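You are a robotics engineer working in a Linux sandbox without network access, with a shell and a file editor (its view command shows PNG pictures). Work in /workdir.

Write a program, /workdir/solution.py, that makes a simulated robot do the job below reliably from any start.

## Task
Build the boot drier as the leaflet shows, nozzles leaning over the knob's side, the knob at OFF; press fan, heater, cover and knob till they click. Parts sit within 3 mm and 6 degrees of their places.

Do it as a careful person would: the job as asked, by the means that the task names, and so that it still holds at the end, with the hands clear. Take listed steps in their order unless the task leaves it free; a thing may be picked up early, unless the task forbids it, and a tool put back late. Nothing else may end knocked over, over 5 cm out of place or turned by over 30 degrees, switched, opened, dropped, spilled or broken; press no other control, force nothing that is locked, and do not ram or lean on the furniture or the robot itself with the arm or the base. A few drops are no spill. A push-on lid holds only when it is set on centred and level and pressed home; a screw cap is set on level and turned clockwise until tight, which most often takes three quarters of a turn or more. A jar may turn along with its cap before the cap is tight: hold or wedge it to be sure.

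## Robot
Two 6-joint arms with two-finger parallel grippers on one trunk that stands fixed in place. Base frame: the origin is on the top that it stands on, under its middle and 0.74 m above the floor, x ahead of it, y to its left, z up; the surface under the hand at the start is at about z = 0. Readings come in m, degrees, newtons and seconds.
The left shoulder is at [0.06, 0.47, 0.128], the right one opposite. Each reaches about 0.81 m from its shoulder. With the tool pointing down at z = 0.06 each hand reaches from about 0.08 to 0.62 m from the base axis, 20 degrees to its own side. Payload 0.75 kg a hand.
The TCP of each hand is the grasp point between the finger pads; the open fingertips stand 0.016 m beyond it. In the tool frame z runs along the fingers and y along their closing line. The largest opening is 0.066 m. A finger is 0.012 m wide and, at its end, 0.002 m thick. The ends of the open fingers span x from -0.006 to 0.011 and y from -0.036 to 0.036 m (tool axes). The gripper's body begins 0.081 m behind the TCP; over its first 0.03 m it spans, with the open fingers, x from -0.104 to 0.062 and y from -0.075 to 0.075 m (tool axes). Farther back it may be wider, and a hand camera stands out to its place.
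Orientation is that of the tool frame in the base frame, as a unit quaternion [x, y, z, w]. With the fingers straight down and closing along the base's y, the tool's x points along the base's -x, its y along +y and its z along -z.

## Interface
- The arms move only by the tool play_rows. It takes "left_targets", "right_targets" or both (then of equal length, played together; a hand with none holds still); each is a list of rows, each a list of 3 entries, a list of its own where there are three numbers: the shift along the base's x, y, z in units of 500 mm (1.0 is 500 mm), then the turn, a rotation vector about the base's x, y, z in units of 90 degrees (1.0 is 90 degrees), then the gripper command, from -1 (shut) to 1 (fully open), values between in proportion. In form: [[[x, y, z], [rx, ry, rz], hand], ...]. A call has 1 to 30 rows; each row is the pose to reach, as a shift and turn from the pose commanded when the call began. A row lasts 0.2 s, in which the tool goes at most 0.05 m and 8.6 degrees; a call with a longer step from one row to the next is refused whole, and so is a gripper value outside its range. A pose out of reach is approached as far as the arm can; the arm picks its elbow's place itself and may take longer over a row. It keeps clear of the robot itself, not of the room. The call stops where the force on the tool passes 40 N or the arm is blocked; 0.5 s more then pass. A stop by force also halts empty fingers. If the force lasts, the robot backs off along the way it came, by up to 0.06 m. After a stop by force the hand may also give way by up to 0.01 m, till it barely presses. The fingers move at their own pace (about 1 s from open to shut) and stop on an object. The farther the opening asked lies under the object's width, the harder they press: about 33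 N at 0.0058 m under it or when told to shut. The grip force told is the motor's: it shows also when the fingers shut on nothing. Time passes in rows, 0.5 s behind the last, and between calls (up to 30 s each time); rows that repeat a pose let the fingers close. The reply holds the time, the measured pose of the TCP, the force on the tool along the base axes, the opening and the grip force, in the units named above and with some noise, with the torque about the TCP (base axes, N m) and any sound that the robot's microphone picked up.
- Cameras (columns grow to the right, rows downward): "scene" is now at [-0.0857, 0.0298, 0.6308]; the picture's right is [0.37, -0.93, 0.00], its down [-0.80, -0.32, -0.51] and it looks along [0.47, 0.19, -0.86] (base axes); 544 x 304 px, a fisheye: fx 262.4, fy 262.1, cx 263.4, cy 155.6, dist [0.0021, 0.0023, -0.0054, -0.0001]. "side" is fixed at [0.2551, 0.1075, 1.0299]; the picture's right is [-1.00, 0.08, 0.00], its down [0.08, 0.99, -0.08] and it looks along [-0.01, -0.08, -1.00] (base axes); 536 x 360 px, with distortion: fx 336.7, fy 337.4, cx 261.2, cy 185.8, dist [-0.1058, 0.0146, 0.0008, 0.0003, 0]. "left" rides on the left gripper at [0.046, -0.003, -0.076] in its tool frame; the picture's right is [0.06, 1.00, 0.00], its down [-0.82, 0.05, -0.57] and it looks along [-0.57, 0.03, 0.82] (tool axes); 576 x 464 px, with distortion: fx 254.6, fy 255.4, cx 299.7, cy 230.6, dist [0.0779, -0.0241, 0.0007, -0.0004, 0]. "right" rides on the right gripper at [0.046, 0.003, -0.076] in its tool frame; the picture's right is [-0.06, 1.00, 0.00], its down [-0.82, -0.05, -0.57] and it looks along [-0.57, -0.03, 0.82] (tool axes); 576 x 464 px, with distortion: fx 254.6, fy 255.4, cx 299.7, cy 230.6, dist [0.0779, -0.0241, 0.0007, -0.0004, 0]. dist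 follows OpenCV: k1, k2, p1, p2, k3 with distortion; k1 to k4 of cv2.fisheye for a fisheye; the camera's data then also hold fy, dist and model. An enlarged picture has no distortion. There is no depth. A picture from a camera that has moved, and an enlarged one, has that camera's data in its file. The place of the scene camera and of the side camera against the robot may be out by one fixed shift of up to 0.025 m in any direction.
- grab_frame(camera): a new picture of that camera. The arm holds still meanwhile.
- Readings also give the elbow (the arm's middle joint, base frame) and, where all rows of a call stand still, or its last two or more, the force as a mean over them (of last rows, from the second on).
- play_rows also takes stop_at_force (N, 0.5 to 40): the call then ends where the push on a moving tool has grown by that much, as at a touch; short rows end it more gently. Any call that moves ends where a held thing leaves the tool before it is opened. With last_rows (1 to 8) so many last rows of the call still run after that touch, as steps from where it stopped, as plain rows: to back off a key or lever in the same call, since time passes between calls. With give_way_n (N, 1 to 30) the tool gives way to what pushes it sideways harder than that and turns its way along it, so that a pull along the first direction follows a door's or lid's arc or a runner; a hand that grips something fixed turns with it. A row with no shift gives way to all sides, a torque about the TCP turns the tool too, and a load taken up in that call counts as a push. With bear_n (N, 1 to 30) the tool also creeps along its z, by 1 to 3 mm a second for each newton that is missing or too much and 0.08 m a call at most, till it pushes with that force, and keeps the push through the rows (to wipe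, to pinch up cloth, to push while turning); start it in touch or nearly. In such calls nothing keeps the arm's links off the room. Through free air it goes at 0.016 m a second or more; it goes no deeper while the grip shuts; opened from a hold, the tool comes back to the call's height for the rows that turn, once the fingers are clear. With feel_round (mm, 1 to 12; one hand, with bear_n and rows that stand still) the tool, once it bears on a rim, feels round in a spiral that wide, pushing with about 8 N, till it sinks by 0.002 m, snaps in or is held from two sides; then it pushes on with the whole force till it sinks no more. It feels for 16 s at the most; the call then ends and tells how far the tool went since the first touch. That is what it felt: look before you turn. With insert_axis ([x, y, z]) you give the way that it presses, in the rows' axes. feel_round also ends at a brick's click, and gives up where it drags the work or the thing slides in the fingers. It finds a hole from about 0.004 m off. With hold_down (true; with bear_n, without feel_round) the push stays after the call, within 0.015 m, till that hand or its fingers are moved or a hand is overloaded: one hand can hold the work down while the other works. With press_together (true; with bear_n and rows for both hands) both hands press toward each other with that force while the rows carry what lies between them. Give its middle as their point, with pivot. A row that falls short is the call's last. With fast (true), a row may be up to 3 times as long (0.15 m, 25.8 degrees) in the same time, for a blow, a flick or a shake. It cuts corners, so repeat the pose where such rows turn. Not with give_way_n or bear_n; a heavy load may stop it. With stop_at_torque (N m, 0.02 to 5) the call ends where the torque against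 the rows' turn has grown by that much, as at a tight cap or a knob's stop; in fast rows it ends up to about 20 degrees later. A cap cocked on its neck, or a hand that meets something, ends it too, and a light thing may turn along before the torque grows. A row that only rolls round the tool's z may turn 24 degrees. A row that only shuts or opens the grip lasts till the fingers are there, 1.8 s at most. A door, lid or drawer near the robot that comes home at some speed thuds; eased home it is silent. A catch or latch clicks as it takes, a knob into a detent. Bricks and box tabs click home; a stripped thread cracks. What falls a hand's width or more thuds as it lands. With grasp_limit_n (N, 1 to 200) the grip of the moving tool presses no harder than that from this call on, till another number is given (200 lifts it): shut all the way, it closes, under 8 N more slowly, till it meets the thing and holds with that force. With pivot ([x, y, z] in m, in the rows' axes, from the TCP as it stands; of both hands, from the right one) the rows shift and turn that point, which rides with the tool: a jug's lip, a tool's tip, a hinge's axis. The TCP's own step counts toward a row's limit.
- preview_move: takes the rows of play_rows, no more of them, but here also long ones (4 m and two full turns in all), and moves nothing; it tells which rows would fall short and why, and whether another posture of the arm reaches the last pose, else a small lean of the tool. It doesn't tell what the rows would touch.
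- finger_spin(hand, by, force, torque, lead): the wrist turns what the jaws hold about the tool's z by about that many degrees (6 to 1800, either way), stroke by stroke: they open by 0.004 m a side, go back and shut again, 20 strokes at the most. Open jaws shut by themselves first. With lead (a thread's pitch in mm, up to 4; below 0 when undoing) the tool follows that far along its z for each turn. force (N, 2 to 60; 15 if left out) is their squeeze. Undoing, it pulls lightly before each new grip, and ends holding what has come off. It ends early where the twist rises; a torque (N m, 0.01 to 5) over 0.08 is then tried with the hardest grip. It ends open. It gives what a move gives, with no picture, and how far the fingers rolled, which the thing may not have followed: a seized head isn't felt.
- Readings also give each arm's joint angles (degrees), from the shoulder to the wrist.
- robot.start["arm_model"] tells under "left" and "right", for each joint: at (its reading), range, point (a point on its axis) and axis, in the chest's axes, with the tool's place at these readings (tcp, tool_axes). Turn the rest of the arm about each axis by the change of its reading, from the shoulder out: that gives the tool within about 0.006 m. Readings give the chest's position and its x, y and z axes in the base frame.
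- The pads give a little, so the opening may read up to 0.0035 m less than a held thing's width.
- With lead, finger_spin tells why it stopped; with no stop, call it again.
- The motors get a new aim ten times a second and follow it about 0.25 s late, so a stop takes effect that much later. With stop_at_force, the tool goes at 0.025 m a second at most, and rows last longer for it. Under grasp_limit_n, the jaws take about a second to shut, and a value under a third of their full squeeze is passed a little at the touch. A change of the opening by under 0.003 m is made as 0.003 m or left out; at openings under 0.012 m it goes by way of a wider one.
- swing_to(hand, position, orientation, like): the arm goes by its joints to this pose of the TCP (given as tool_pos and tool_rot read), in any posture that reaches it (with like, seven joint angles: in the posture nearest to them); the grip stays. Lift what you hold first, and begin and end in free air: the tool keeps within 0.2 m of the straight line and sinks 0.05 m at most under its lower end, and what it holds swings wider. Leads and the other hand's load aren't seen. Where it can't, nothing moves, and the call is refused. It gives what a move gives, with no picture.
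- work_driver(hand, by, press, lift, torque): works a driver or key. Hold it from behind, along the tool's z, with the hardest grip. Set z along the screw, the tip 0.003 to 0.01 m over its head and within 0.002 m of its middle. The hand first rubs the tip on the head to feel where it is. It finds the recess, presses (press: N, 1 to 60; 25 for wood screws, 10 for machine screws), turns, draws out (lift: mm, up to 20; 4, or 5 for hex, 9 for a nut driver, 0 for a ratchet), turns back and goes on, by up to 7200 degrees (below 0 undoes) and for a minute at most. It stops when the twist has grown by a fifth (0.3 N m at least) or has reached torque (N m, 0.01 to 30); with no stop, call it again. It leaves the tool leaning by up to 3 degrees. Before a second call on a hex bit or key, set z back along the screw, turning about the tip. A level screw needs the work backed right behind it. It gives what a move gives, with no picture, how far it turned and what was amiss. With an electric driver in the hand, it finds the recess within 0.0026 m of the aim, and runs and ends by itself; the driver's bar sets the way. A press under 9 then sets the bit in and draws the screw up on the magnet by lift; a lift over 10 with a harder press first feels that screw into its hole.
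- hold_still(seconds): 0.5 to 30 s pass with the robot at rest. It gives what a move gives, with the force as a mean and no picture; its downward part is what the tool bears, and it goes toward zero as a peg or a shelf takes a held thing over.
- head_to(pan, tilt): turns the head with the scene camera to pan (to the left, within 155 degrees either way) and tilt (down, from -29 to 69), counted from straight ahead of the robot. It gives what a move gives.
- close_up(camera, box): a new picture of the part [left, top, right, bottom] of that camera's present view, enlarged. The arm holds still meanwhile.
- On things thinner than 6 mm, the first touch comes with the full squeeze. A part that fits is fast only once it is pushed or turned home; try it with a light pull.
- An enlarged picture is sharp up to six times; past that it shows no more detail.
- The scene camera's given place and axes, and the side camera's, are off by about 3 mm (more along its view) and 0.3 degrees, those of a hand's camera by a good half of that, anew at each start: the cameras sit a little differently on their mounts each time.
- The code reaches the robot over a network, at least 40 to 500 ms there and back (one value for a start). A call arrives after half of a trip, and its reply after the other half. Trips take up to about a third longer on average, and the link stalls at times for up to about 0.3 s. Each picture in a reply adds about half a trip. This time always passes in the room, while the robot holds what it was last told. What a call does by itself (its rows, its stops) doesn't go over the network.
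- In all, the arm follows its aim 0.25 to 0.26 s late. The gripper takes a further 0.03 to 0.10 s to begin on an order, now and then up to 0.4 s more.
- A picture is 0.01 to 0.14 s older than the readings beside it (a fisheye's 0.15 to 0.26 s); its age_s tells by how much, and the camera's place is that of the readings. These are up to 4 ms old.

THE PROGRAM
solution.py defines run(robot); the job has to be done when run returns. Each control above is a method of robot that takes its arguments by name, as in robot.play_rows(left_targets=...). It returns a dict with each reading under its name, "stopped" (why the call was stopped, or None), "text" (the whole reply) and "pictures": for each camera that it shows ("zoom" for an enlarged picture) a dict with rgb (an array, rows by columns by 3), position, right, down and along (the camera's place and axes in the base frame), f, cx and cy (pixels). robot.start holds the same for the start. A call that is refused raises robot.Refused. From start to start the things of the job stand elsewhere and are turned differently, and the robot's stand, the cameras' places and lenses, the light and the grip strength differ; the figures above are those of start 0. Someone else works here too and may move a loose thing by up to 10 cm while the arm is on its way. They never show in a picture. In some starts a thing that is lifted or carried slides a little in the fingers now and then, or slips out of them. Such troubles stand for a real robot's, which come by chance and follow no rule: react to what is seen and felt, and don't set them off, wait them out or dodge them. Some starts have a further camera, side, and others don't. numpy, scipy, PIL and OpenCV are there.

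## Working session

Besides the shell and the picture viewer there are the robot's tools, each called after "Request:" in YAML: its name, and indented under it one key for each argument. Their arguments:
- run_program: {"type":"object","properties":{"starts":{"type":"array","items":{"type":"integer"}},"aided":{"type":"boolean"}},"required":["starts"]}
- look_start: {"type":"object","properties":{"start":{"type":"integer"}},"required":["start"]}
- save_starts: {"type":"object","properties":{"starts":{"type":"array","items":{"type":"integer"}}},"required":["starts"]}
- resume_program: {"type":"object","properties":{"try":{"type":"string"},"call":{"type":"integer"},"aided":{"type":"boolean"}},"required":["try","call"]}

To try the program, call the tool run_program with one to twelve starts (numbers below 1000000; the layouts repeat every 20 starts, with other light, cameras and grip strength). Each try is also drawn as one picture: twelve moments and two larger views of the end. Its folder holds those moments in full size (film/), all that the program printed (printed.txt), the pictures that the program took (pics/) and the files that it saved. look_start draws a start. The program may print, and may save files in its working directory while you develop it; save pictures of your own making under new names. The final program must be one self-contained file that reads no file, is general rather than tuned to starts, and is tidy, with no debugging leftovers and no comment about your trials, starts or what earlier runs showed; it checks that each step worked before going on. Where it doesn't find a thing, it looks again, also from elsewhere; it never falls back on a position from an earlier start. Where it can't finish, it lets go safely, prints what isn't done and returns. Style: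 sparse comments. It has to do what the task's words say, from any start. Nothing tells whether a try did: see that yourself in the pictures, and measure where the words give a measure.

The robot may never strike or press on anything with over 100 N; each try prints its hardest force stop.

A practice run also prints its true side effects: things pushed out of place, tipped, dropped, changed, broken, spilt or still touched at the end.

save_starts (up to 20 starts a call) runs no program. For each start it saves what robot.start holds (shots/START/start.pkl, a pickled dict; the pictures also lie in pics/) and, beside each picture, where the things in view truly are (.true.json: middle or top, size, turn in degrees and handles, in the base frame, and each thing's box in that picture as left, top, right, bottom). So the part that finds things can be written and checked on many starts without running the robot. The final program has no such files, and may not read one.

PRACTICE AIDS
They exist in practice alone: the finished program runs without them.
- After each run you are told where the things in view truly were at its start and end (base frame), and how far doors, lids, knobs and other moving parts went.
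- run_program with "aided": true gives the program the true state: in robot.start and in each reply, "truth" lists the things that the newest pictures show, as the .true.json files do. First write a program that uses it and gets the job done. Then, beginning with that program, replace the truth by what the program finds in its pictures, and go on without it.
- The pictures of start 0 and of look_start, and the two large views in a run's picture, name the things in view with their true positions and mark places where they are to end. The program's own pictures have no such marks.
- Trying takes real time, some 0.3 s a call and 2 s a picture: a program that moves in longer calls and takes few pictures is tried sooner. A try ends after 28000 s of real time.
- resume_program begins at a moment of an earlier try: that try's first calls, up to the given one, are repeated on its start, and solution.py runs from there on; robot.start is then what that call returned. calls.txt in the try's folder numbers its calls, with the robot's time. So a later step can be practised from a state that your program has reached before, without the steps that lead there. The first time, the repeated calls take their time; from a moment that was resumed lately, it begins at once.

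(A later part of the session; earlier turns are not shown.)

```bash
cd /workdir && cat src/g_arm.py
```

```text
# ---------------------------------------------------------------- the arms

LINKS = ((2, (0, 0, 0)), (1, (59.5, 0, 300)), (1, (0, 0, 300)), (2, (0, 0, 0)), (1, (0, 0, 0)), (2, (0, 0, 199.7)))
LOWEST, HIGHEST = np.array([[-170, -100, 20, -172, 10, -172], [170, 67.5, 172, 172, 124, 172]])
STIFFNESS = np.array([1.0, 6.5, 4.5, 0.65, 2.0, 0.5])  # N m per degree
STILL = np.array([0.025, 0.025, 0.03, 0.07, 0.07, 0.15])
WIDEST = 66 * MM
FINGER = np.array([[-75, -20, 20, 7, 28], [-58, -22, 26, 7, 28], [-47, -29, 29, 6.5, 28],
                   [-36, -24, 21, 5.3, 26], [16, -4, 8, 0, 2]])  # z, x range, y range from the tip's inner face
FINGER_SHAPE = Shape().loft('dark', *[span(a - 1, b + 1, c - 0.5, d + 1, z + 0.5) for z, a, b, c, d in FINGER]).done()
FINGER_POINTS = np.array([(x, y, z) for z in range(16, -72, -6)
                          for a, b, c, d in [[np.interp(z, FINGER[:, 0], column) for column in FINGER.T[1:]]]
                          for x in (a, (a + b) / 2, b) for y in (c, d)]) * MM
HAND = np.array([(x, y, -84, 19) for x in (-7, 7) for y in range(-63, 64, 18)]
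                + [(0, 0, z, 35) for z in range(-110, -201, -30)]
                + [(50, 0, -86, 18), (-45, 0, -132, 22), (-75, 0, -122, 31), (-98, 0, -116, 29)]) * MM


class Joints(Frame):
    """The end of an arm whose joint readings are each off by an unknown angle."""

    def __init__(self, belief, shoulder):
        self.shoulder, self.q, self.offsets = np.array(shoulder), np.zeros(6), np.zeros(6)
        super().__init__(belief, covariance=np.eye(6) * 2.0 ** 2)

    def chain(self, q):
        T, frames = pose(p=self.shoulder), []
        for k, (axis, link) in enumerate(LINKS):
            frames.append(T @ pose(spin(axis, q[..., k])))
            T = frames[-1] @ at(*link)
        return frames + [T]

    def forward(self, q):
        return self.chain(q)[-1]

    def inverse(self, T):
        w = T[..., :3, 3] - 0.1997 * T[..., :3, 2] - self.shoulder
        upper, crank = np.hypot(0.0595, 0.3), np.arctan2(0.0595, 0.3)
        bend = np.arccos(np.clip(((w * w).sum(-1) - upper ** 2 - 0.09) / (0.6 * upper), -1, 1))
        rise = np.arctan2(norm(w[..., :2], axis=-1), w[..., 2])
        rise -= np.arctan2(0.3 * np.sin(bend), upper + 0.3 * np.cos(bend))
        swing = np.arctan2(w[..., 1], w[..., 0])
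        M = (rz(np.degrees(swing)) @ ry(np.degrees(rise + bend))).swapaxes(-1, -2) @ T[..., :3, :3]
        return np.degrees(np.stack([swing, rise - crank, bend + crank, np.arctan2(M[..., 1, 2], M[..., 0, 2]),
                                    np.arccos(np.clip(M[..., 2, 2], -1, 1)),
                                    np.arctan2(M[..., 2, 1], -M[..., 2, 0])], -1))

    def set(self, q):
        self.q, self.local = q, self.forward(q + self.offsets)
        self.belief.refresh()

    def correct(self, d):
        self.offsets = self.offsets + d
        self.set(self.q)

    def jacobian(self, point):
        J = np.zeros((6, len(self.belief.P)))
        for k, T in enumerate(self.chain(self.q + self.offsets)[:6]):
            axis = T[:3, LINKS[k][0]]
            J[:, self.slots.start + k] = np.r_[np.radians(np.cross(axis, point - T[:3, 3])), axis]
        return J


class Slack:
    """How far each joint rests from its command: a bias, and a lag in the direction it last moved."""

    def __init__(self):
        self.mean = np.c_[np.zeros(6), [0.2, 0.95, 0.33, 0.18, 0.18, 0.18]]
        self.P = np.array([np.diag([0.5, 0.3 * lag]) ** 2 for lag in self.mean[:, 1]])

    def lead(self, way):
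        return self.mean[:, 0] + self.mean[:, 1] * way

    def learn(self, way, error, travel):
        self.P[:, 0, 0] += 0.03 ** 2 + min(0.008 * travel, 0.5) ** 2
        self.P[:, 1, 1] += min(0.001 * travel, 0.05) ** 2
        noise = 0.05 if travel < 25 else 0.1 + 0.4 * self.mean[:, 1]
        H = np.c_[np.ones(6), way]
        PH = np.einsum('jab,jb->ja', self.P, H)
        gain = PH / ((H * PH).sum(1) + noise ** 2)[:, None] * (way != 0)[:, None]
        self.mean += gain * (error - self.lead(way))[:, None]
        self.mean[:, 1] = np.clip(self.mean[:, 1], 0.03, 2)
        self.P -= gain[:, :, None] * PH[:, None]


class Arm:
    def __init__(self, world, name, side):
        self.robot, self.name, self.side = world.robot, name, side
        self.joints, self.slack = Joints(world.belief, (0.06, 0.47 * side, 0.128)), Slack()
        self.tool = Frame(world.belief, EYE, self.joints, spread(2, 0.6))
        self.held, self.width, self.opening, self.calibrated = None, 0, WIDEST, False
        self.home = self.joints.inverse(at(220, 470 * side, 280, ry(180)))
        self.read(self.robot.start)
        self.sent, self.lens = self.q, self.robot.start['pictures'][name]
        mount = inv(self.joints.T) @ camera_pose(self.lens)
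        self.camera = Frame(world.belief, mount, self.tool, spread(1.2, 0.3))

    @property
    def q(self):
        return self.joints.q

    def read(self, reply):
        value = lambda key: reply[f'{self.name}_{key}']
        q = self.joints.inverse(pose(Rotation.from_quat(value('tool_rot')).as_matrix(), value('tool_pos')))
        self.tool.fade(np.exp(-(norm(q - self.q) + 0.3) / 60), spread(2, 0.6))
        self.joints.set(q)
        self.gap, self.clicked = value('finger_gap'), 'click' in reply['text'].lower()
        self.force = np.array(reply.get(f'{self.name}_mean force', value('ft_force')))

    def solve(self, T):
        """The joint readings that put the tool at these true poses."""
        return self.joints.inverse(T @ inv(self.tool.local)) - self.joints.offsets

    def strain(self, q):
        """A cost that grows near the joints' limits and is infinite beyond them."""
        room = np.minimum(q - LOWEST, HIGHEST - q)
        cost = np.exp(-np.maximum(room, 0) / [5, 4, 14, 6, 12, 6]) @ [3, 2, 4, 4, 4, 4]
        return np.where(room.min(-1) > 0, cost, np.inf)

    def body(self, q, opening):
        """Centres and radii of spheres that cover the arm."""
        frames = self.joints.chain(q + self.joints.offsets)
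        finger = FINGER_POINTS + [0, opening / 2, 0]
        hand = np.r_[finger, finger * [1, -1, 1], HAND[:, :3]]
        shoulder, elbow, wrist = (frames[k][:3, 3] for k in (1, 2, 3))
        limbs = np.r_[np.linspace(shoulder, elbow, 6)[4:], np.linspace(elbow, wrist, 8)]
        radii = np.r_[np.zeros(2 * len(finger)), HAND[:, 3], np.full(len(limbs), 48 * MM)]
        return np.r_[apply(frames[-1] @ self.tool.local, hand), limbs], radii

    def pieces(self):
        half = max(self.gap, self.width if self.held else 0) / 2
        return [(FINGER_SHAPE, self.tool.T @ T @ pose(p=(0, half, 0))) for T in (EYE, at(4, 0, 0, rz(180)))]

    def play(self, commands, hold=2):
        """Sends joint commands as rows of tool poses, with more rows where a step would be too long."""
        poses = [self.joints.forward(self.sent)]
        for a, b in zip([self.sent, *commands], commands):
            d = delta(poses[-1], self.joints.forward(b))
            count = int(max(norm(d[:3]) / 0.04, norm(d[3:]) / 7.5)) + 1
            poses += list(self.joints.forward(np.linspace(a, b, count + 1)[1:]))
        poses += poses[-1:] * hold
        grip = float(2 * self.opening / WIDEST - 1)
        for first in range(0, len(poses) - 1, 30):
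            steps = [delta(poses[first], T) for T in poses[first + 1:first + 31]]
            rows = [[(d[:3] / 0.5).tolist(), (d[3:] / 90).tolist(), grip] for d in steps]
            reply = self.robot.play_rows(**{self.name + '_targets': rows})
            self.read(reply)
            if reply['stopped']:
                self.sent = self.q
                raise Stopped(reply['stopped'])
        self.sent = commands[-1]

    def follow(self, path, push=0, learn=True):
        """Moves through joint readings, leading each joint by its slack; push is a downward force in N."""
        path, start = np.array([self.q, *path]), self.q
        moving, offset = np.ptp(path, axis=0) > STILL, self.sent - self.q
        extra = -push * np.degrees(self.joints.jacobian(self.tool.T[:3, 3])[2, self.joints.slots]) / STIFFNESS
        ways = np.sign(np.diff(path, axis=0)) * moving
        if learn:
            leads = [np.where(moving, self.slack.lead(way), offset) for way in ways]
        else:
            leads = [self.slack.lead(way) + extra for way in ways]
        self.play([start + leads[0], *(path[1:] + leads)])
        if learn:
            self.slack.learn(ways[-1], self.sent - self.q, norm(self.q - start))

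    def glide(self, goal, pace=8 * MM, **how):
        """A straight move to a true tool pose."""
        start, d = self.tool.T, delta(self.tool.T, goal)
        count = int(max(norm(d[:3]) / pace, norm(d[3:]) / 2.5) * 1.4) + 1
        shares = np.sin(np.linspace(0, np.pi / 2, count + 1)[1:])
        path = self.solve(np.array([moved(start, d * share) for share in shares]))
        if (path < LOWEST - 2).any() or (path > HIGHEST + 2).any() or np.abs(np.diff([self.q, *path], axis=0)).max() > 25:
            raise Trouble('out of reach')
        self.follow(path, **how)

    def miss(self, goal):
        """How far the tool, or the foot of its load, is from where a goal puts it; height counts less."""
        local = self.held.local if self.held else EYE
        d = delta(self.tool.T @ local, goal @ local)
        return norm(d * [1, 1, 0.3, 0.5 * MM, 0.5 * MM, 0.5 * MM])

    def settle(self, goal, within=1 * MM, tries=5):
        for _ in range(tries):
            if self.miss(goal) > within:
                self.glide(goal)

    def swing(self, corners):
        """A free move through joint readings that slows down at its end."""
        path = []
        for a, b in zip([self.q, *corners], corners):
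            count = int(np.abs((b - a) / [3, 3, 3.5, 6, 6, 7]).max()) + 1
            shares = np.linspace(0, 1, count + 1)[1:]
            if b is corners[-1]:
                shares = np.r_[shares[:-1], 1 - np.array([0.5, 0.2, 0.07, 0]) / count]
            path += [a + (b - a) * share for share in shares]
        self.follow(path)

    def relax(self):
        self.play([self.q + self.slack.lead(0)])

    def grip(self, opening):
        self.opening = min(opening, WIDEST)
        self.play([self.sent], hold=4)

    def look(self, point=None, radius=0):
        """A hand-camera picture: all that it sees, or enlarged round a point."""
        size = np.array(self.lens['rgb'].shape[1::-1])
        centre = half = size / 2
        if point is not None:
            p = apply(inv(self.camera.T), point)
            half = np.clip(self.lens['f'] * radius / p[2], 60, size[1] / 2)
            centre = np.clip(self.lens['f'] * p[:2] / p[2] + [self.lens['cx'], self.lens['cy']], half, size - half)
        box = np.r_[centre - half, centre + half].astype(int).tolist()
        return View(self.robot.close_up(camera=self.name, box=box)['pictures']['zoom'], self.camera)
```

```bash
cd /workdir && cat src/i_job.py zdev.py
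```

```text
# ---------------------------------------------------------------- the job

SLIDE = spread((2, 0.2, 2), (0.5, 3, 0.5))
FIRM, LIGHT = 30, 9


class Seat:
    """A place in a host; entry and rise are heights above it: of its mouth, and of free air."""

    def __init__(self, parts, host, place, entry, rise, clicks=False):
        self.parts, self.host, self.local = parts, host, at(*place)
        self.entry, self.rise, self.clicks = entry * MM, rise * MM, clicks
        self.part, self.done, self.clicked = None, False, False

    @property
    def T(self):
        return self.host.T @ self.local


class Builder(World):
    def __init__(self, robot):
        super().__init__(robot)
        self.arms = [Arm(self, 'left', 1), Arm(self, 'right', -1)]
        self.shunned = []

    def loose(self):
        return [thing for thing in (self.case, *self.parts) if thing.parent is None]

    def travel(self, arm, q):
        if arm.strain(q) == np.inf:
            raise Trouble('out of reach')
        room = Room([(t.kind, t.T) for t in self.things if t.known and t is not arm.held])
        arm.swing(route(arm, room, q))

    def park(self, *arms):
        for arm in arms:
            if np.abs(arm.q - arm.home).max() > 8:
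                self.travel(arm, arm.home)

    def survey(self):
        """Finds every loose thing with the head camera, the arms out of its way."""
        self.park(*self.arms)
        for pan in (0, 15, -15):
            self.aim_head(pan)
            views = self.overview()
            if not (self.board.known or self.find_board(views)):
                continue
            self.leaflet.known = self.leaflet.known or self.find_leaflet(views)
            for thing in self.loose():
                if thing.known:
                    thing.loosen(spread((2, 2, 0.5), (1, 1, 2)))
                    thing.known = bool(self.observe([self.zoom(thing.middle, 1.3 * thing.kind.shape.radius)], thing))
            for thing in self.loose():
                thing.known = thing.known or self.find(views, thing, self.zoom)
            if all(thing.known for thing in self.loose()):
                return
        if not self.case.known:
            raise Trouble("can't find the case")

    def take_in(self, views, skip=()):
        """Learns from every known thing in these views, biggest first; returns those that aren't there."""
        things = [t for t in (self.case, *self.parts) if t.known and t not in skip]
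        things.sort(key=lambda t: -t.kind.shape.radius / norm(t.middle - views[0].camera[:3, 3]) ** 0.5)
        return [t for t in things if self.observe(views, t) is False]

    def calibrate(self, arm):
        """Looks over the board from a few places, which shows how the arm's readings are off."""
        for x, y, yaw, lean in ((230, 190, 25, 0), (260, 90, 70, 12), (330, 250, -10, -12)):
            T = at(x, y * arm.side, 205, rz(-yaw * arm.side) @ ry(180 - lean))
            self.travel(arm, arm.solve(T))
            views = [arm.look()]
            for thing in self.take_in(views):
                self.observe(views, thing)
        arm.calibrated = True

    def spot(self, views, thing, doubt):
        """Observes a thing that may have shifted, then once more as if it had shifted far."""
        for scale in (1, 16):
            thing.loosen(doubt * scale)
            if self.observe(views, thing):
                return True
        return False

    def pick(self, arm, part, grasp, width):
        planned, near = part.T, spread((1, 1, 0.3), (0.5, 0.5, 1.5))
        arm.grip(approach_opening(width))
        self.travel(arm, arm.solve(shifted(planned @ grasp, UP * LIFT)))
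        for height in (18 * MM, 0, 0):
            views = [arm.look()]
            gone = self.take_in(views, [part]) if height else []
            gone = [t for t in gone if norm(t.middle - part.middle) < 0.1 and not self.spot(views, t, near)]
            if gone or not self.spot(views, part, near):
                raise Trouble(f"the {(gone + [part])[0].name} isn't where it was")
            change = delta(planned @ grasp, part.T @ grasp)
            if norm(change[:3]) > 10 * MM or norm(change[3:]) > 12:
                raise Trouble(f'the {part.name} has moved')
            arm.settle(shifted(part.T @ grasp, UP * height))
            near = near / 9
        arm.grip(0)
        if not -5 * MM < arm.gap - width < 3 * MM:
            arm.grip(approach_opening(width))
            raise Trouble(f'missed the {part.name}')
        arm.held, arm.width = part, width
        error = delta(inv(grasp), inv(arm.tool.T) @ part.T) * [1, 0, 1, 0, 1, 0]
        part.reset(moved(inv(grasp), error), arm.tool, spread((1, 0.5, 1), (1.5, 2, 1.5)))
        arm.glide(shifted(arm.tool.T, UP * 14 * MM), 4 * MM)
        arm.glide(shifted(arm.tool.T, UP * (LIFT - 14 * MM)))
        self.check_load(arm, [arm.look()], SLIDE)

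    def check_load(self, arm, views, doubt):
        if arm.gap < arm.width - 5.5 * MM:
            raise Trouble(f'lost the {arm.held.name}')
        if not self.spot(views, arm.held, doubt):
            raise Trouble(f"can't see the {arm.held.name} in the hand")

    def bear_down(self, arm, down, depth, limit, until_click=False):
        """Goes along a line by small steps till it has gone that deep or bears that force."""
        start, free = arm.tool.T, arm.force
        sunk, push, clicked = 0, 0, False
        for _ in range(45):
            arm.glide(shifted(start, down * (sunk + (0.5 if push else 2) * MM)), push=push, learn=False)
            gain = (arm.tool.T - start)[:3, 3] @ down - sunk
            sunk, load, clicked = sunk + gain, (free - arm.force) @ down, clicked or arm.clicked
            if sunk > depth or gain < 0.8 * MM and (load > limit - 2 or until_click and clicked):
                break
            if gain < 0.8 * MM:
                push += min(4, max(limit - load, 1))
            elif load < 3:
                push = 0
        arm.relax()
        return sunk, clicked

    def let_go(self, arm, rise, opening):
        part, arm.held = arm.held, None
        part.attach(None)
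        arm.grip(opening)
        arm.glide(shifted(arm.tool.T, UP * rise), 5 * MM)

    def set_down(self, arm, part, T):
        self.travel(arm, arm.solve(shifted(T @ inv(part.local), UP * LIFT)))
        views = [arm.look()]
        self.take_in(views, [part])
        self.observe(views, self.board)
        self.check_load(arm, views, SLIDE)
        arm.settle(shifted(T @ inv(part.local), UP * 8 * MM))
        self.bear_down(arm, -UP, 16 * MM, 6)
        self.let_go(arm, LIFT, approach_opening(arm.width))
        level = self.resting(part.kind, self.upright(part.T, part.kind))[0][0]
        part.reset(level, None, spread((3, 3, 0.7), (0.7, 0.7, 3)))
        if not self.spot([arm.look()], part, spread(0.5, 0.5)):
            raise Trouble(f"the {part.name} didn't stay where it was put")

    def sight(self, arm, seat, doubt):
        """Measures the held part against its seat."""
        part = arm.held
        views = [arm.look()]
        hosts = [t for t in (self.case, self.cover, seat.host) if t is self.case or t.parent and t is not part]
        seen = [t for t in dict.fromkeys(hosts) if self.spot(views, t, spread(0.2, 0.1))]
        if seat.host not in seen:
            raise Trouble(f"the {seat.host.name} isn't where it was")
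        self.check_load(arm, views, doubt)
        if part is not self.cover:
            views = [arm.look(seat.T[:3, 3] + UP * seat.entry, 1.4 * part.kind.shape.radius)]
            self.observe(views, seat.host)
            self.observe(views, part)

    def insert(self, arm, part, seat, planned):
        twin = inv(seat.T) @ planned
        goal = lambda height: seat.T @ pose(p=UP * height) @ twin @ inv(part.local)
        self.travel(arm, arm.solve(goal(seat.rise)))
        self.sight(arm, seat, SLIDE)
        for attempt in range(3):
            for height, within in ((seat.entry + 12 * MM, 2 * MM), (seat.entry + 4 * MM, 0.7 * MM)):
                for _ in range(4):
                    arm.settle(goal(height), 0.7 * within)
                    self.sight(arm, seat, SLIDE / (100 if height < seat.entry + 5 * MM or not attempt else 1))
                    if arm.miss(goal(height)) < within:
                        break
            down, above = -seat.T[:3, 2], (arm.tool.T - goal(0))[:3, 3] @ seat.T[:3, 2]
            sunk, clicked = self.bear_down(arm, down, above + 6 * MM, LIGHT)
            if above - sunk < seat.entry - 3.5 * MM:
                break
            arm.glide(shifted(arm.tool.T, -down * 10 * MM))
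        else:
            raise Trouble(f"the {part.name} won't go in")
        if seat.clicks and not clicked:
            clicked = self.bear_down(arm, down, above - sunk + 6 * MM, FIRM, True)[1]
        seat.part, seat.clicked = part, clicked
        self.let_go(arm, seat.rise, release_opening(arm.width))
        part.reset(seat.local, seat.host, spread((0.4, 0.4, 3), (1, 1, 2)))
        views = [arm.look()]
        self.take_in(views, [part])
        seat.done = self.spot(views, part, spread(0.1, 0.1))

    def fill(self, seat):
        parts = [part for part in seat.parts if part.known and part.parent is None]
        if not parts:
            raise Trouble(f"can't find the {seat.parts[0].name}")
        part = min(parts, key=lambda p: norm(p.middle - seat.T[:3, 3]) + 0.3 * (tilt_of(p.T) > 45))
        for _ in range(5):
            planner = Planner(self, part, seat)
            k, target, final = planner.plan(self.shunned)
            arm, grasp, width = planner.choices[k]
            self.park(*(other for other in self.arms if other is not arm))
            if not arm.calibrated:
                self.calibrate(arm)
                continue
            twin = inv(seat.T) @ target
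            self.shunned.append(k)
            self.pick(arm, part, grasp, width)
            if final:
                return self.insert(arm, part, seat, seat.T @ twin)
            self.set_down(arm, part, target)
            self.shunned = []

    def recover(self):
        """Gets the hands empty and clear, then looks at everything anew."""
        for arm in self.arms:
            part = arm.held
            if part and arm.gap < arm.width - 5.5 * MM:
                part.attach(None)
                arm.held, part.known = None, False
            elif part:
                raise Trouble('still holding')
            if arm.tool.T[2, 3] < 0.06:
                arm.glide(shifted(arm.tool.T, UP * LIFT))
        self.survey()

    def seats(self):
        case, cover = self.case, self.cover
        yield Seat([self.filter], case, (-72, 0, 10), 18, 60)
        yield Seat([self.fan], case, (-8, 0, 19), 16, 52, True)
        yield Seat([self.heater], case, (62, 0, 10), 14, 60, True)
        yield Seat([cover], case, (0, 0, 47.8), 7.2, 35, True)
        for x in sorted((-60, 60), key=lambda x: -(cover.T @ at(x, 0, 0))[1, 3]):
            yield Seat(self.tubes, cover, (x, 0, 10.2), 22.3, 42)
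        for tube in sorted(self.tubes, key=lambda t: -t.T[1, 3]):
            yield Seat(self.nozzles, tube, (0, 0, 90), 20, 45)
        yield Seat([self.knob], case, (60, -70, 35), 9, 30, True)

    def build(self):
        for arm in self.arms:
            arm.swing([arm.home])
        self.survey()
        for seat in self.seats():
            self.shunned = []
            for _ in range(4):
                try:
                    self.fill(seat)
                except Trouble as trouble:
                    print('Trouble:', trouble)
                    self.recover()
                if seat.part:
                    break
            else:
                raise Trouble('gave up')
        self.park(*self.arms)


def run(robot):
    builder = Builder(robot)
    try:
        builder.build()
    except Trouble as trouble:
        print('Not done:', trouble)


# ================================================================ DEV ONLY
import time as _time, traceback as _tb, json as _json
np.set_printoptions(precision=1, suppress=True, linewidth=200)
_U = np.array([1e3, 1e3, 1e3, 1, 1, 1]); _S = dict(calls=0, pics=0, clock=0, t0=_time.time(), f=None, views=[], truth=None)
def L(*a):
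    if _S['f'] is None: _S['f'] = open('log.txt', 'w')
    print('%d %.0f' % (_S['calls'], _S['clock']), *a, file=_S['f'], flush=True)
class _Robot:
    def __init__(s, r): s.r, s.start, s.Refused = r, r.start, r.Refused
    def __getattr__(s, n):
        def call(**k):
            rep = getattr(s.r, n)(**k); _S['calls'] += 1; _S['clock'] = rep.get('clock', _S['clock'])
            extra = [l for l in rep['text'].split('\n') if l.split(':')[0] not in rep and 'joints allow' not in l] if n == 'play_rows' else []
            if extra or rep.get('stopped') or rep.get('sound'): L('TEXT', extra, rep.get('stopped'), rep.get('sound'))
            if rep.get('truth'): _S['truth'] = rep['truth']
            return rep
        return call
def _wrap(cls, name, before=None, after=None):
    f = getattr(cls, name)
    def g(s, *a, **k):
        c = before(s, *a, **k) if before else None
        r = f(s, *a, **k)
        if after: after(s, r, c, *a, **k)
        return r
    setattr(cls, name, g)
def _view(s, r, c, *a, **k):
    _S['pics'] += 1; s.n = _S['pics']; s.im = None
_wrap(View, '__init__', after=_view)
_F = [None]; _wrap(Fit, '__init__', after=lambda s, *a, **k: _F.__setitem__(0, s))
def _draw(view, shape, T, others, ok):
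    if view.im is None: view.im = cv2.resize(view.rgb[:, :, ::-1], None, fx=1.5, fy=1.5, interpolation=cv2.INTER_CUBIC)
    o = Outline(view, shape, T, others, 300)
    if len(o.points) > 1:
        uv, n = o.project(T); off, rate = o.match(T, 2)
        for p, of, r in zip(uv, off, rate):
            cv2.circle(view.im, tuple(np.round(((p + .5) * 1.5 - .5) * 8).astype(int).tolist()), 8, (0, 0, 255) if not ok else (0, 255, 0) if abs(of) < 1.2 and r > .25 else (255, 0, 255), -1, cv2.LINE_AA, 3)
    cv2.imwrite('v%03d.jpg' % view.n, view.im)
def _obs(s, r, T0, views, t, *a, **k):
    if r is None: return
    L('   obs v%d' % views[0].n, t.name, r, '%.2f' % _F[0].score, _F[0].seen, delta(T0, _F[0].T) * _U)
    _draw(views[0], t.kind.shape, t.T, s.around(t), r)
_wrap(World, 'observe', lambda s, views, t, *a, **k: t.T, _obs)
def _gl(s, r, c, goal, *a, **k):
    L('  glide', s.name[0], c * _U, 'err', delta(goal, s.tool.T) * _U, 'F', s.force, 'push %.0f' % k['push'] if 'push' in k else '', 'gap %.1f' % (s.gap * 1e3))
_wrap(Arm, 'glide', lambda s, goal, *a, **k: delta(s.tool.T, goal), _gl)
_wrap(Arm, 'swing', after=lambda s, r, c, cs: L('  swing', s.name[0], len(cs), s.q, 'err', s.q - cs[-1], 'off', s.joints.offsets))
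_wrap(Arm, 'grip', after=lambda s, r, c, o: L('  grip %.0f -> %.1f' % (o * 1e3, s.gap * 1e3), s.force))
_wrap(Builder, 'pick', lambda s, arm, p, g, w: L('PICK', arm.name, p.name, '%.0f' % (w * 1e3), 'lean %.0f' % (180 - tilt_of(p.T @ g)), p.middle * 1e3, 'tilt %.0f' % tilt_of(p.T)),
      lambda s, r, c, arm, p, g, w: L(' in hand', delta(inv(g), p.local) * _U))
_wrap(Builder, 'set_down', lambda s, arm, p, T: L('SET', p.name, T[:3, 3] * 1e3))
def _ins(s, r, c, arm, p, seat, *a):
    L('SEATED', p.name, seat.done, 'click', seat.clicked, delta(seat.local, p.local) * _U)
    _S.setdefault('sum', []).append('%s%s%s' % (p.name[:3], '*' if seat.clicked else '', '' if seat.done else '?'))
_wrap(Builder, 'insert', lambda s, arm, p, seat, T: L('INSERT', p.name, 'lean %.0f' % (180 - tilt_of(T @ inv(p.local)))), _ins)
def _rel(arm, seat):
    return min((delta(t, inv(seat.T) @ arm.held.T) * _U for t in arm.held.kind.twins), key=lambda d: norm(d[3:]))
_wrap(Builder, 'sight', after=lambda s, r, c, arm, seat, *a: (_S.__setitem__('seat', seat), L(' sight', _rel(arm, seat))))
_wrap(Builder, 'bear_down', after=lambda s, r, c, arm, *a, **k: L(' bore', '%.1f' % (r[0] * 1e3), r[1:], _rel(arm, _S['seat']) if arm.held and 'seat' in _S and arm.held in _S['seat'].parts else ''))
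_wrap(Builder, 'survey', after=lambda s, r, c: L('SURVEY', [t.name for t in s.things if not t.known]))
_wrap(Trouble, '__init__', lambda s, *a: L('TROUBLE', a))
_run = run
def run(robot):
    try: _run(_Robot(robot))
    except Exception: L(_tb.format_exc()); print(_tb.format_exc()[-500:])
    print(' '.join(_S.get('sum', [])), 'calls', _S['calls'], 'pics', _S['pics'], 'sim %.0f real %.0f' % (_S['clock'], _time.time() - _S['t0']))
```

```bash
cd /workdir && cat src/b_shape.py src/d_vision.py src/e_belief.py
```

```text
# ---------------------------------------------------------------- shapes

PAINT = {name: np.log(np.array(rgb, float) + 8) for name, rgb in dict(
    dark=(72, 74, 77), white=(215, 215, 212), grey=(186, 186, 181), steel=(115, 115, 114),
    vent=(92, 92, 97), orange=(205, 118, 55), red=(160, 66, 60), blue=(72, 112, 170),
    teal=(80, 142, 141), wood=(160, 120, 80), board=(76, 93, 86), table=(175, 165, 145)).items()}


def rect(w, d, z, x=0, y=0):
    return np.array([[x - w / 2, y - d / 2, z], [x + w / 2, y - d / 2, z],
                     [x + w / 2, y + d / 2, z], [x - w / 2, y + d / 2, z]], float)


def ring(r, z, x=0, y=0, n=24):
    a = np.arange(n) * 2 * np.pi / n
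    return np.c_[x + r * np.cos(a), y + r * np.sin(a), np.full(n, z)]


class Shape:
    """A surface of flat faces, given in mm, with the edges that show in a picture."""

    def __init__(self):
        self.faces, self.edges, self.colours, self.backdrop = [], [], set(), False

    def face(self, points, paint):
        p = points * MM
        self.colours.add(paint)
        normal = unit(np.cross(p - p[0], np.roll(p, -1, 0) - p[0]).sum(0))
        self.faces += [(p[[0, k, k + 1]], normal, PAINT[paint]) for k in range(1, len(p) - 1)]
        return [(a, b, normal) for a, b in zip(p, np.roll(p, -1, 0))]

    def loft(self, paint, *rings, caps=True, soft=False):
        sides = []
        for low, high in zip(rings, rings[1:]):
            for k in range(len(low)):
                sides += self.face(np.array([low[k - 1], low[k], high[k], high[k - 1]]), paint)
        if caps:
            sides += self.face(rings[0][::-1], paint) + self.face(rings[-1], paint)
        seen = {}
        for a, b, normal in sides:
            other = seen.pop((b.tobytes(), a.tobytes()), None)
            if other is None:
                seen[a.tobytes(), b.tobytes()] = normal
            elif np.cross(normal, other) @ (b - a) > 1e-9:
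                self.edges.append((a, b, normal, other, not soft and normal @ other < 0.95))
        return self

    def mark(self, paint, points):
        self.edges += [(a, b, n, n, True) for a, b, n in self.face(points, paint)]
        return self

    def done(self):
        self.tris, self.normals, self.paints = map(np.array, zip(*self.faces))
        self.a, self.b, self.left, self.right, self.sharp = map(np.array, zip(*self.edges))
        self.corners = np.unique(self.tris.reshape(-1, 3), axis=0)
        self.middle = (self.corners.min(0) + self.corners.max(0)) / 2
        self.radius = norm(self.corners - self.middle, axis=1).max()
        return self


# ---------------------------------------------------------------- fitting shapes to pictures

OPPONENT = np.array([[1 / 3, 1 / 3, 1 / 3], [1, -1, 0], [0.5, 0.5, -1]], np.float32)


class View:
    """An undistorted picture and the pose of its camera."""

    def __init__(self, picture, frame):
        self.rgb, self.frame = picture['rgb'], frame
        self.f, self.c = picture['f'], np.array([picture['cx'], picture['cy']])
        self.size = np.array(self.rgb.shape[1::-1])
        self.blurred = {}

    @property
    def camera(self):
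        return self.frame.T

    def smooth(self, sigma):
        if sigma not in self.blurred:
            self.blurred[sigma] = cv2.GaussianBlur(self.rgb.astype(np.float32), (0, 0), sigma)
        return self.blurred[sigma]

    def local(self, points):
        return (points - self.camera[:3, 3]) @ self.camera[:3, :3]

    def project(self, points):
        p = self.local(points)
        return self.f * p[..., :2] / np.maximum(p[..., 2:], 1e-3) + self.c

    def rays(self, uv):
        return np.concatenate([(uv - self.c) / self.f, np.ones_like(uv[..., :1])], -1)

    def on_level(self, uv, z):
        d = self.rays(np.asarray(uv, float)) @ self.camera[:3, :3].T
        return self.camera[:3, 3] + d * (z - self.camera[2, 3]) / d[..., 2:]

    def inside(self, uv, margin=3):
        return ((uv > margin) & (uv < self.size - 1 - margin)).all(-1)

    def sample(self, uv, sigma):
        return cv2.remap(self.smooth(sigma), uv.astype(np.float32), None, cv2.INTER_LINEAR,
                         borderMode=cv2.BORDER_REPLICATE)

    def cast(self, scene, uv):
        """Depth, expected log colour and index in the scene of what these pixels show."""
        rays = self.rays(uv).astype(np.float32)
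        nearness = np.zeros(len(uv), np.float32)
        colour = np.tile(PAINT['table'], (len(uv), 1))
        owner = np.full(len(uv), -1)
        for index, (shape, T) in enumerate(scene):
            centre = self.local(apply(T, shape.middle))
            close = np.flatnonzero(norm(np.cross(unit(rays), centre), axis=1) < shape.radius)
            if not len(close):
                continue
            normals = shape.normals @ T[:3, :3].T
            tris = self.local(apply(T, shape.tris))
            sides = np.cross(tris[:, [1, 2, 0]], tris[:, [2, 0, 1]])
            volume = (sides[:, 0] * tris[:, 0]).sum(1)
            front = np.flatnonzero(volume < -1e-13)
            if not len(front):
                continue
            sides = (sides[front] / volume[front, None, None]).astype(np.float32)
            u, v, w = (rays[close] @ sides[:, k].T for k in range(3))
            hits = np.where(np.minimum(np.minimum(u, v), w) >= 0, u + v + w, 0)
            first = hits.argmax(1)
            near = hits[np.arange(len(close)), first] * (0.7 if index and shape.backdrop else 1)
            won = near > nearness[close]
            rows, face = close[won], front[first[won]]
            shade = np.log(0.5 + 0.5 * np.clip(normals[face, 2], -0.3, 1))
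            nearness[rows], owner[rows] = near[won], index
            colour[rows] = shape.paints[face] + shade[:, None]
        return 1 / np.maximum(nearness, 1e-3), colour, owner


class Outline:
    """Points on the edges of a shape that a view should show, with the expected colour step."""

    def __init__(self, view, shape, T, others=(), count=500, reach=1.5, margin=3):
        eye = apply(inv(T), view.camera[:3, 3])
        left = ((eye - shape.a) * shape.left).sum(1) > 0
        right = ((eye - shape.a) * shape.right).sum(1) > 0
        edge = np.flatnonzero((left != right) | (left & shape.sharp))
        span = shape.b[edge] - shape.a[edge]
        sight = (shape.a[edge] + shape.b[edge]) / 2 - eye
        length = norm(np.cross(span, unit(sight)), axis=1) / np.maximum(norm(sight, axis=1), 0.04)
        ends, total = np.cumsum(length * view.f), length.sum() * view.f
        marks = np.arange(0.5, total - 0.5, max(2.5, total / (8 * count)))
        k = np.searchsorted(ends, marks)
        along = 1 - (ends[k] - marks) / (length[k] * view.f)
        points = shape.a[edge[k]] + along[:, None] * span[k]
        world = apply(T, points)
        keep = np.flatnonzero(view.inside(view.project(world), margin) & (view.local(world)[:, 2] > 0.02))
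        keep = keep[::max(1, len(keep) // (2 * count))]
        self.view, self.edge = view, edge[k[keep]]
        self.points, self.tangents = points[keep], unit(span[k[keep]])
        scene = [(shape, T), *others]
        world = apply(T, self.points + 0.1 * MM * (shape.left + shape.right)[self.edge])
        depth = view.cast(scene, view.project(world))[0]
        self.keep(depth > view.local(world)[:, 2] - 1.0 * MM)
        uv, normal = self.project(T)
        _, colour, owner = view.cast(scene, np.concatenate([uv + d * reach * normal for d in (1, -1, 2.2, -2.2)]))
        colour, owner = colour.reshape(4, -1, 3) @ OPPONENT.T, owner.reshape(4, -1)
        self.step = (colour[0] - colour[1]).astype(np.float32)
        size = (self.step ** 2).sum(1)
        narrow = ((colour[:2] - colour[2:]) ** 2).sum((0, 2)) > 0.5 * size
        self.trust = size / (size + 0.12) * np.where(narrow, 0.3, 1)
        upright = (np.abs(shape.left @ T[2, :3]) < 0.5) & (np.abs(shape.right @ T[2, :3]) < 0.5)
        corner = (upright & (shape.left != shape.right).any(1))[self.edge]
        self.rim = owner[0] != owner[1]
        self.keep((owner[:2] == 0).any(0) & (self.rim | (size > 1e-4) | corner))

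    def keep(self, mask):
        for name, value in vars(self).items():
            if isinstance(value, np.ndarray):
                setattr(self, name, value[mask])

    def project(self, T):
        uv = self.view.project(apply(T, self.points))
        t = unit(self.view.project(apply(T, self.points + 0.1 * MM * self.tangents)) - uv)
        return uv, np.c_[t[:, 1], -t[:, 0]]

    def rate(self, step):
        """How well seen colour steps (points x places x 3) agree with the expected ones, 0 to 1."""
        size = np.sqrt((step * step).sum(-1)) + 1e-6
        cos = np.einsum('nsk,nk->ns', step, unit(self.step)) / size
        trust = self.trust[:, None]
        strength = size * size / (size * size + (0.05 + 0.12 * norm(self.step, axis=1)[:, None]) ** 2)
        return strength * ((1 - trust) * 0.7 + trust * np.maximum(cos, 0) ** 2)

    def match(self, T, window):
        """The likeliest edge across each point: its offset in pixels and its weight."""
        uv, normal = self.project(T)
        sigma, stride = (1.0, 1.0) if window < 8 else (2.0, 2.0)
        half = int(2 * window / stride) + 4
        offsets = np.arange(-half, half + 1) * stride
        line = uv[:, None] + offsets[:, None] * normal[:, None]
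        side = 1.5 * sigma * np.c_[-normal[:, 1], normal[:, 0]][:, None]
        a, b = self.view.sample(line + side, sigma), self.view.sample(line - side, sigma)
        profile = (a + b + self.view.sample(line, sigma)) / 3
        slope = norm(profile[:, 2:] - profile[:, :-2], axis=2)
        before, peak, after = slope[:, :-2], slope[:, 1:-1], slope[:, 2:]
        logs = np.log(profile + 8) @ OPPONENT.T
        skew = norm(a - b, axis=2)[:, 2:-2] / (1.5 * peak + 1)
        rate = self.rate(logs[:, 4:] - logs[:, :-4]) / (1 + (2 * skew) ** 2)
        rate *= (peak >= before) & (peak > after) & self.view.inside(line[:, 2:-2], 2)
        best = (rate * np.exp(-0.5 * (offsets[2:-2] / window) ** 2)).argmax(1)
        rows = np.arange(len(uv))
        before, peak, after = before[rows, best], peak[rows, best], after[rows, best]
        fine = np.clip(0.5 * (after - before) / np.maximum(2 * peak - before - after, 1e-6), -1, 1)
        return offsets[2:-2][best] + fine * stride, rate[rows, best]

    def jacobian(self, T):
        """Pixels across each edge per shift (m) and turn (degrees) of the shape."""
        world = apply(T, self.points)
        p, normal = self.view.local(world), self.project(T)[1]
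        g = np.c_[normal, -(normal * p[:, :2]).sum(1) / p[:, 2]] * self.view.f / p[:, 2:]
        g = g @ self.view.camera[:3, :3].T
        return np.c_[g, np.radians(np.cross(world - T[:3, 3], g))]

    def scan(self, T, radius, stride):
        """The mean rating of the outline for each shift of it in the picture."""
        uv, normal = self.project(T)
        steps = np.arange(-int(radius / stride), int(radius / stride) + 1) * stride
        shifts = np.stack(np.meshgrid(steps, steps), -1).reshape(-1, 2)
        places, reach = uv[:, None] + shifts, (0.8 * stride + 0.5) * normal[:, None]
        sigma = max(1.0, round(0.5 * stride))
        a, b = self.view.sample(places + reach, sigma), self.view.sample(places - reach, sigma)
        rate = self.rate(np.log((a + 8) / (b + 8)) @ OPPONENT.T)
        return shifts, (rate * self.trust[:, None]).sum(0) / (self.trust.sum() + 1)


def spread(shift, turn_by):
    """The covariance of a pose known to so many mm and degrees (numbers or triples)."""
    return np.diag(np.r_[np.ones(3) * shift * MM, np.ones(3) * turn_by] ** 2)


class Fit:
    """A shape's pose refined from a guess, held by a prior (pose and covariance)."""

    def __init__(self, views, shape, T, others, prior, windows, count=400):
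        mean, known = prior[0], inv(prior[1])
        self.T, self.score, self.seen, self.prior = T, 0.0, 0, prior
        for k, window in enumerate(windows):
            if k % 2 == 0:
                outlines = [Outline(view, shape, T, others, count) for view in views]
                outlines = [o for o in outlines if len(o.points) > 5]
                if not outlines:
                    return
            offset, rate = map(np.concatenate, zip(*(o.match(T, window) for o in outlines)))
            J = np.concatenate([o.jacobian(T) for o in outlines])
            trust = np.concatenate([o.trust for o in outlines])
            share = min(1, 60 / len(J)) / max(0.5, window / 3) ** 2
            pull, d = delta(T, mean), np.zeros(6)
            for width in (1.5, 1, 0.7, 0.5, 0.4):
                w = share * rate * (0.25 + trust) / (1 + ((offset - J @ d) / (width * window)) ** 2) ** 2
                H = J.T @ (J * w[:, None])
                d = np.linalg.solve(H + known, J.T @ (w * offset) + known @ pull)
            T = moved(T, d)
        good = rate * np.exp(-0.5 * ((offset - J @ d) / max(1.0, 0.5 * window)) ** 2)
        rim = np.concatenate([o.rim for o in outlines])
        trust = trust * np.where(rim, 1, min(1, (trust[rim].sum() + 5) / (trust[~rim].sum() + 5)))
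        self.T, self.covariance = T, inv(H + known)
        self.seen, self.score = len(J), (good * trust).sum() / (trust.sum() + 1)


def search(views, shape, priors, others, radius, steps=14, keep=3, judge=lambda fit: fit.score):
    """Slides each prior's pose over the first view by up to radius (m) and refines the best places."""
    view, found = views[0], []
    for prior in priors:
        T = prior[0]
        pixels = radius * view.f / max(view.local(apply(T, shape.middle))[2], 0.08)
        stride = max(2.0, pixels / steps)
        outline = Outline(view, shape, T, others, 110 if len(priors) == 1 else 60, min(stride, 3))
        if len(outline.points) < 10:
            continue
        depth = np.median(view.local(apply(T, outline.points))[:, 2])
        shifts, score = outline.scan(T, pixels, stride)
        for _ in range(keep if len(priors) == 1 else 1):
            k = score.argmax()
            found.append((score[k], shifted(T, view.camera[:3, :2] @ shifts[k] * depth / view.f), prior, stride))
            score[norm(shifts - shifts[k], axis=1) < 2.5 * stride] = 0
    found.sort(key=lambda f: -f[0])
    fits = [Fit(views, shape, T, others, prior, (2 * stride, 1.4 * stride, stride, 3, 2), 150)
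            for _, T, prior, stride in found[:keep]]
    return max(fits, key=judge, default=None)


# ---------------------------------------------------------------- what is believed about poses

class Belief:
    """A Kalman filter over the error terms of all frames."""

    def __init__(self):
        self.frames, self.P = [], np.zeros((0, 0))

    def add(self, frame):
        self.frames.append(frame)
        self.P = np.pad(self.P, (0, 6))
        return slice(len(self.P) - 6, len(self.P))

    def between(self, a, b, point):
        H = a.jacobian(point) - b.jacobian(point)
        return H, H @ self.P @ H.T

    def absorb(self, H, before, change, after):
        gain = self.P @ H.T @ inv(before)
        self.P = self.P - gain @ (before - after) @ gain.T
        self.P = (self.P + self.P.T) / 2
        for frame in self.frames:
            frame.correct(gain[frame.slots] @ change)
        self.refresh()

    def refresh(self):
        for frame in self.frames:
            frame.cached = None


class Frame:
    """A pose within a parent frame, uncertain by a shift and a turn in the parent's axes."""

    def __init__(self, belief, local=EYE, parent=None, covariance=0):
        self.belief, self.slots = belief, belief.add(self)
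        self.reset(local, parent, covariance)

    @property
    def base(self):
        return self.parent.T if self.parent else EYE

    @property
    def T(self):
        if self.cached is None:
            self.cached = self.base @ self.local
        return self.cached

    def reset(self, local, parent, covariance):
        self.local, self.parent = local, parent
        self.belief.P[self.slots] = self.belief.P[:, self.slots] = 0
        self.loosen(covariance)
        self.belief.refresh()

    def loosen(self, covariance):
        self.belief.P[self.slots, self.slots] += covariance

    def fade(self, share, covariance):
        """Keeps a share of the error that was learnt; the rest is drawn anew from the covariance."""
        self.local = moved(EYE, share * delta(EYE, self.local))
        self.belief.P[self.slots] *= share
        self.belief.P[:, self.slots] *= share
        self.loosen((1 - share ** 2) * covariance)

    def correct(self, d):
        self.local = moved(self.local, d)

    def jacobian(self, point):
        J = self.parent.jacobian(point) if self.parent else np.zeros((6, len(self.belief.P)))
        R, own = self.base[:3, :3], J[:, self.slots]
        own[:3, :3] = own[3:, 3:] = R
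        own[:3, 3:] = np.radians(np.cross(R.T, point - self.T[:3, 3]).T)
        return J

    def attach(self, parent):
        """Moves to another parent without changing the pose or what is known about it."""
        T, F = self.T, np.eye(len(self.belief.P))
        J = self.jacobian(T[:3, 3]) - (parent.jacobian(T[:3, 3]) if parent else 0)
        self.parent = parent
        self.local = inv(self.base) @ T
        F[self.slots] = np.kron(np.eye(2), self.base[:3, :3].T) @ J
        self.belief.P = F @ self.belief.P @ F.T


class Thing(Frame):
    def __init__(self, belief, name, kind, local=None, parent=None, covariance=0):
        super().__init__(belief, EYE if local is None else local, parent, covariance)
        self.name, self.kind, self.known = name, kind, local is not None

    @property
    def middle(self):
        return apply(self.T, self.kind.shape.middle)
```

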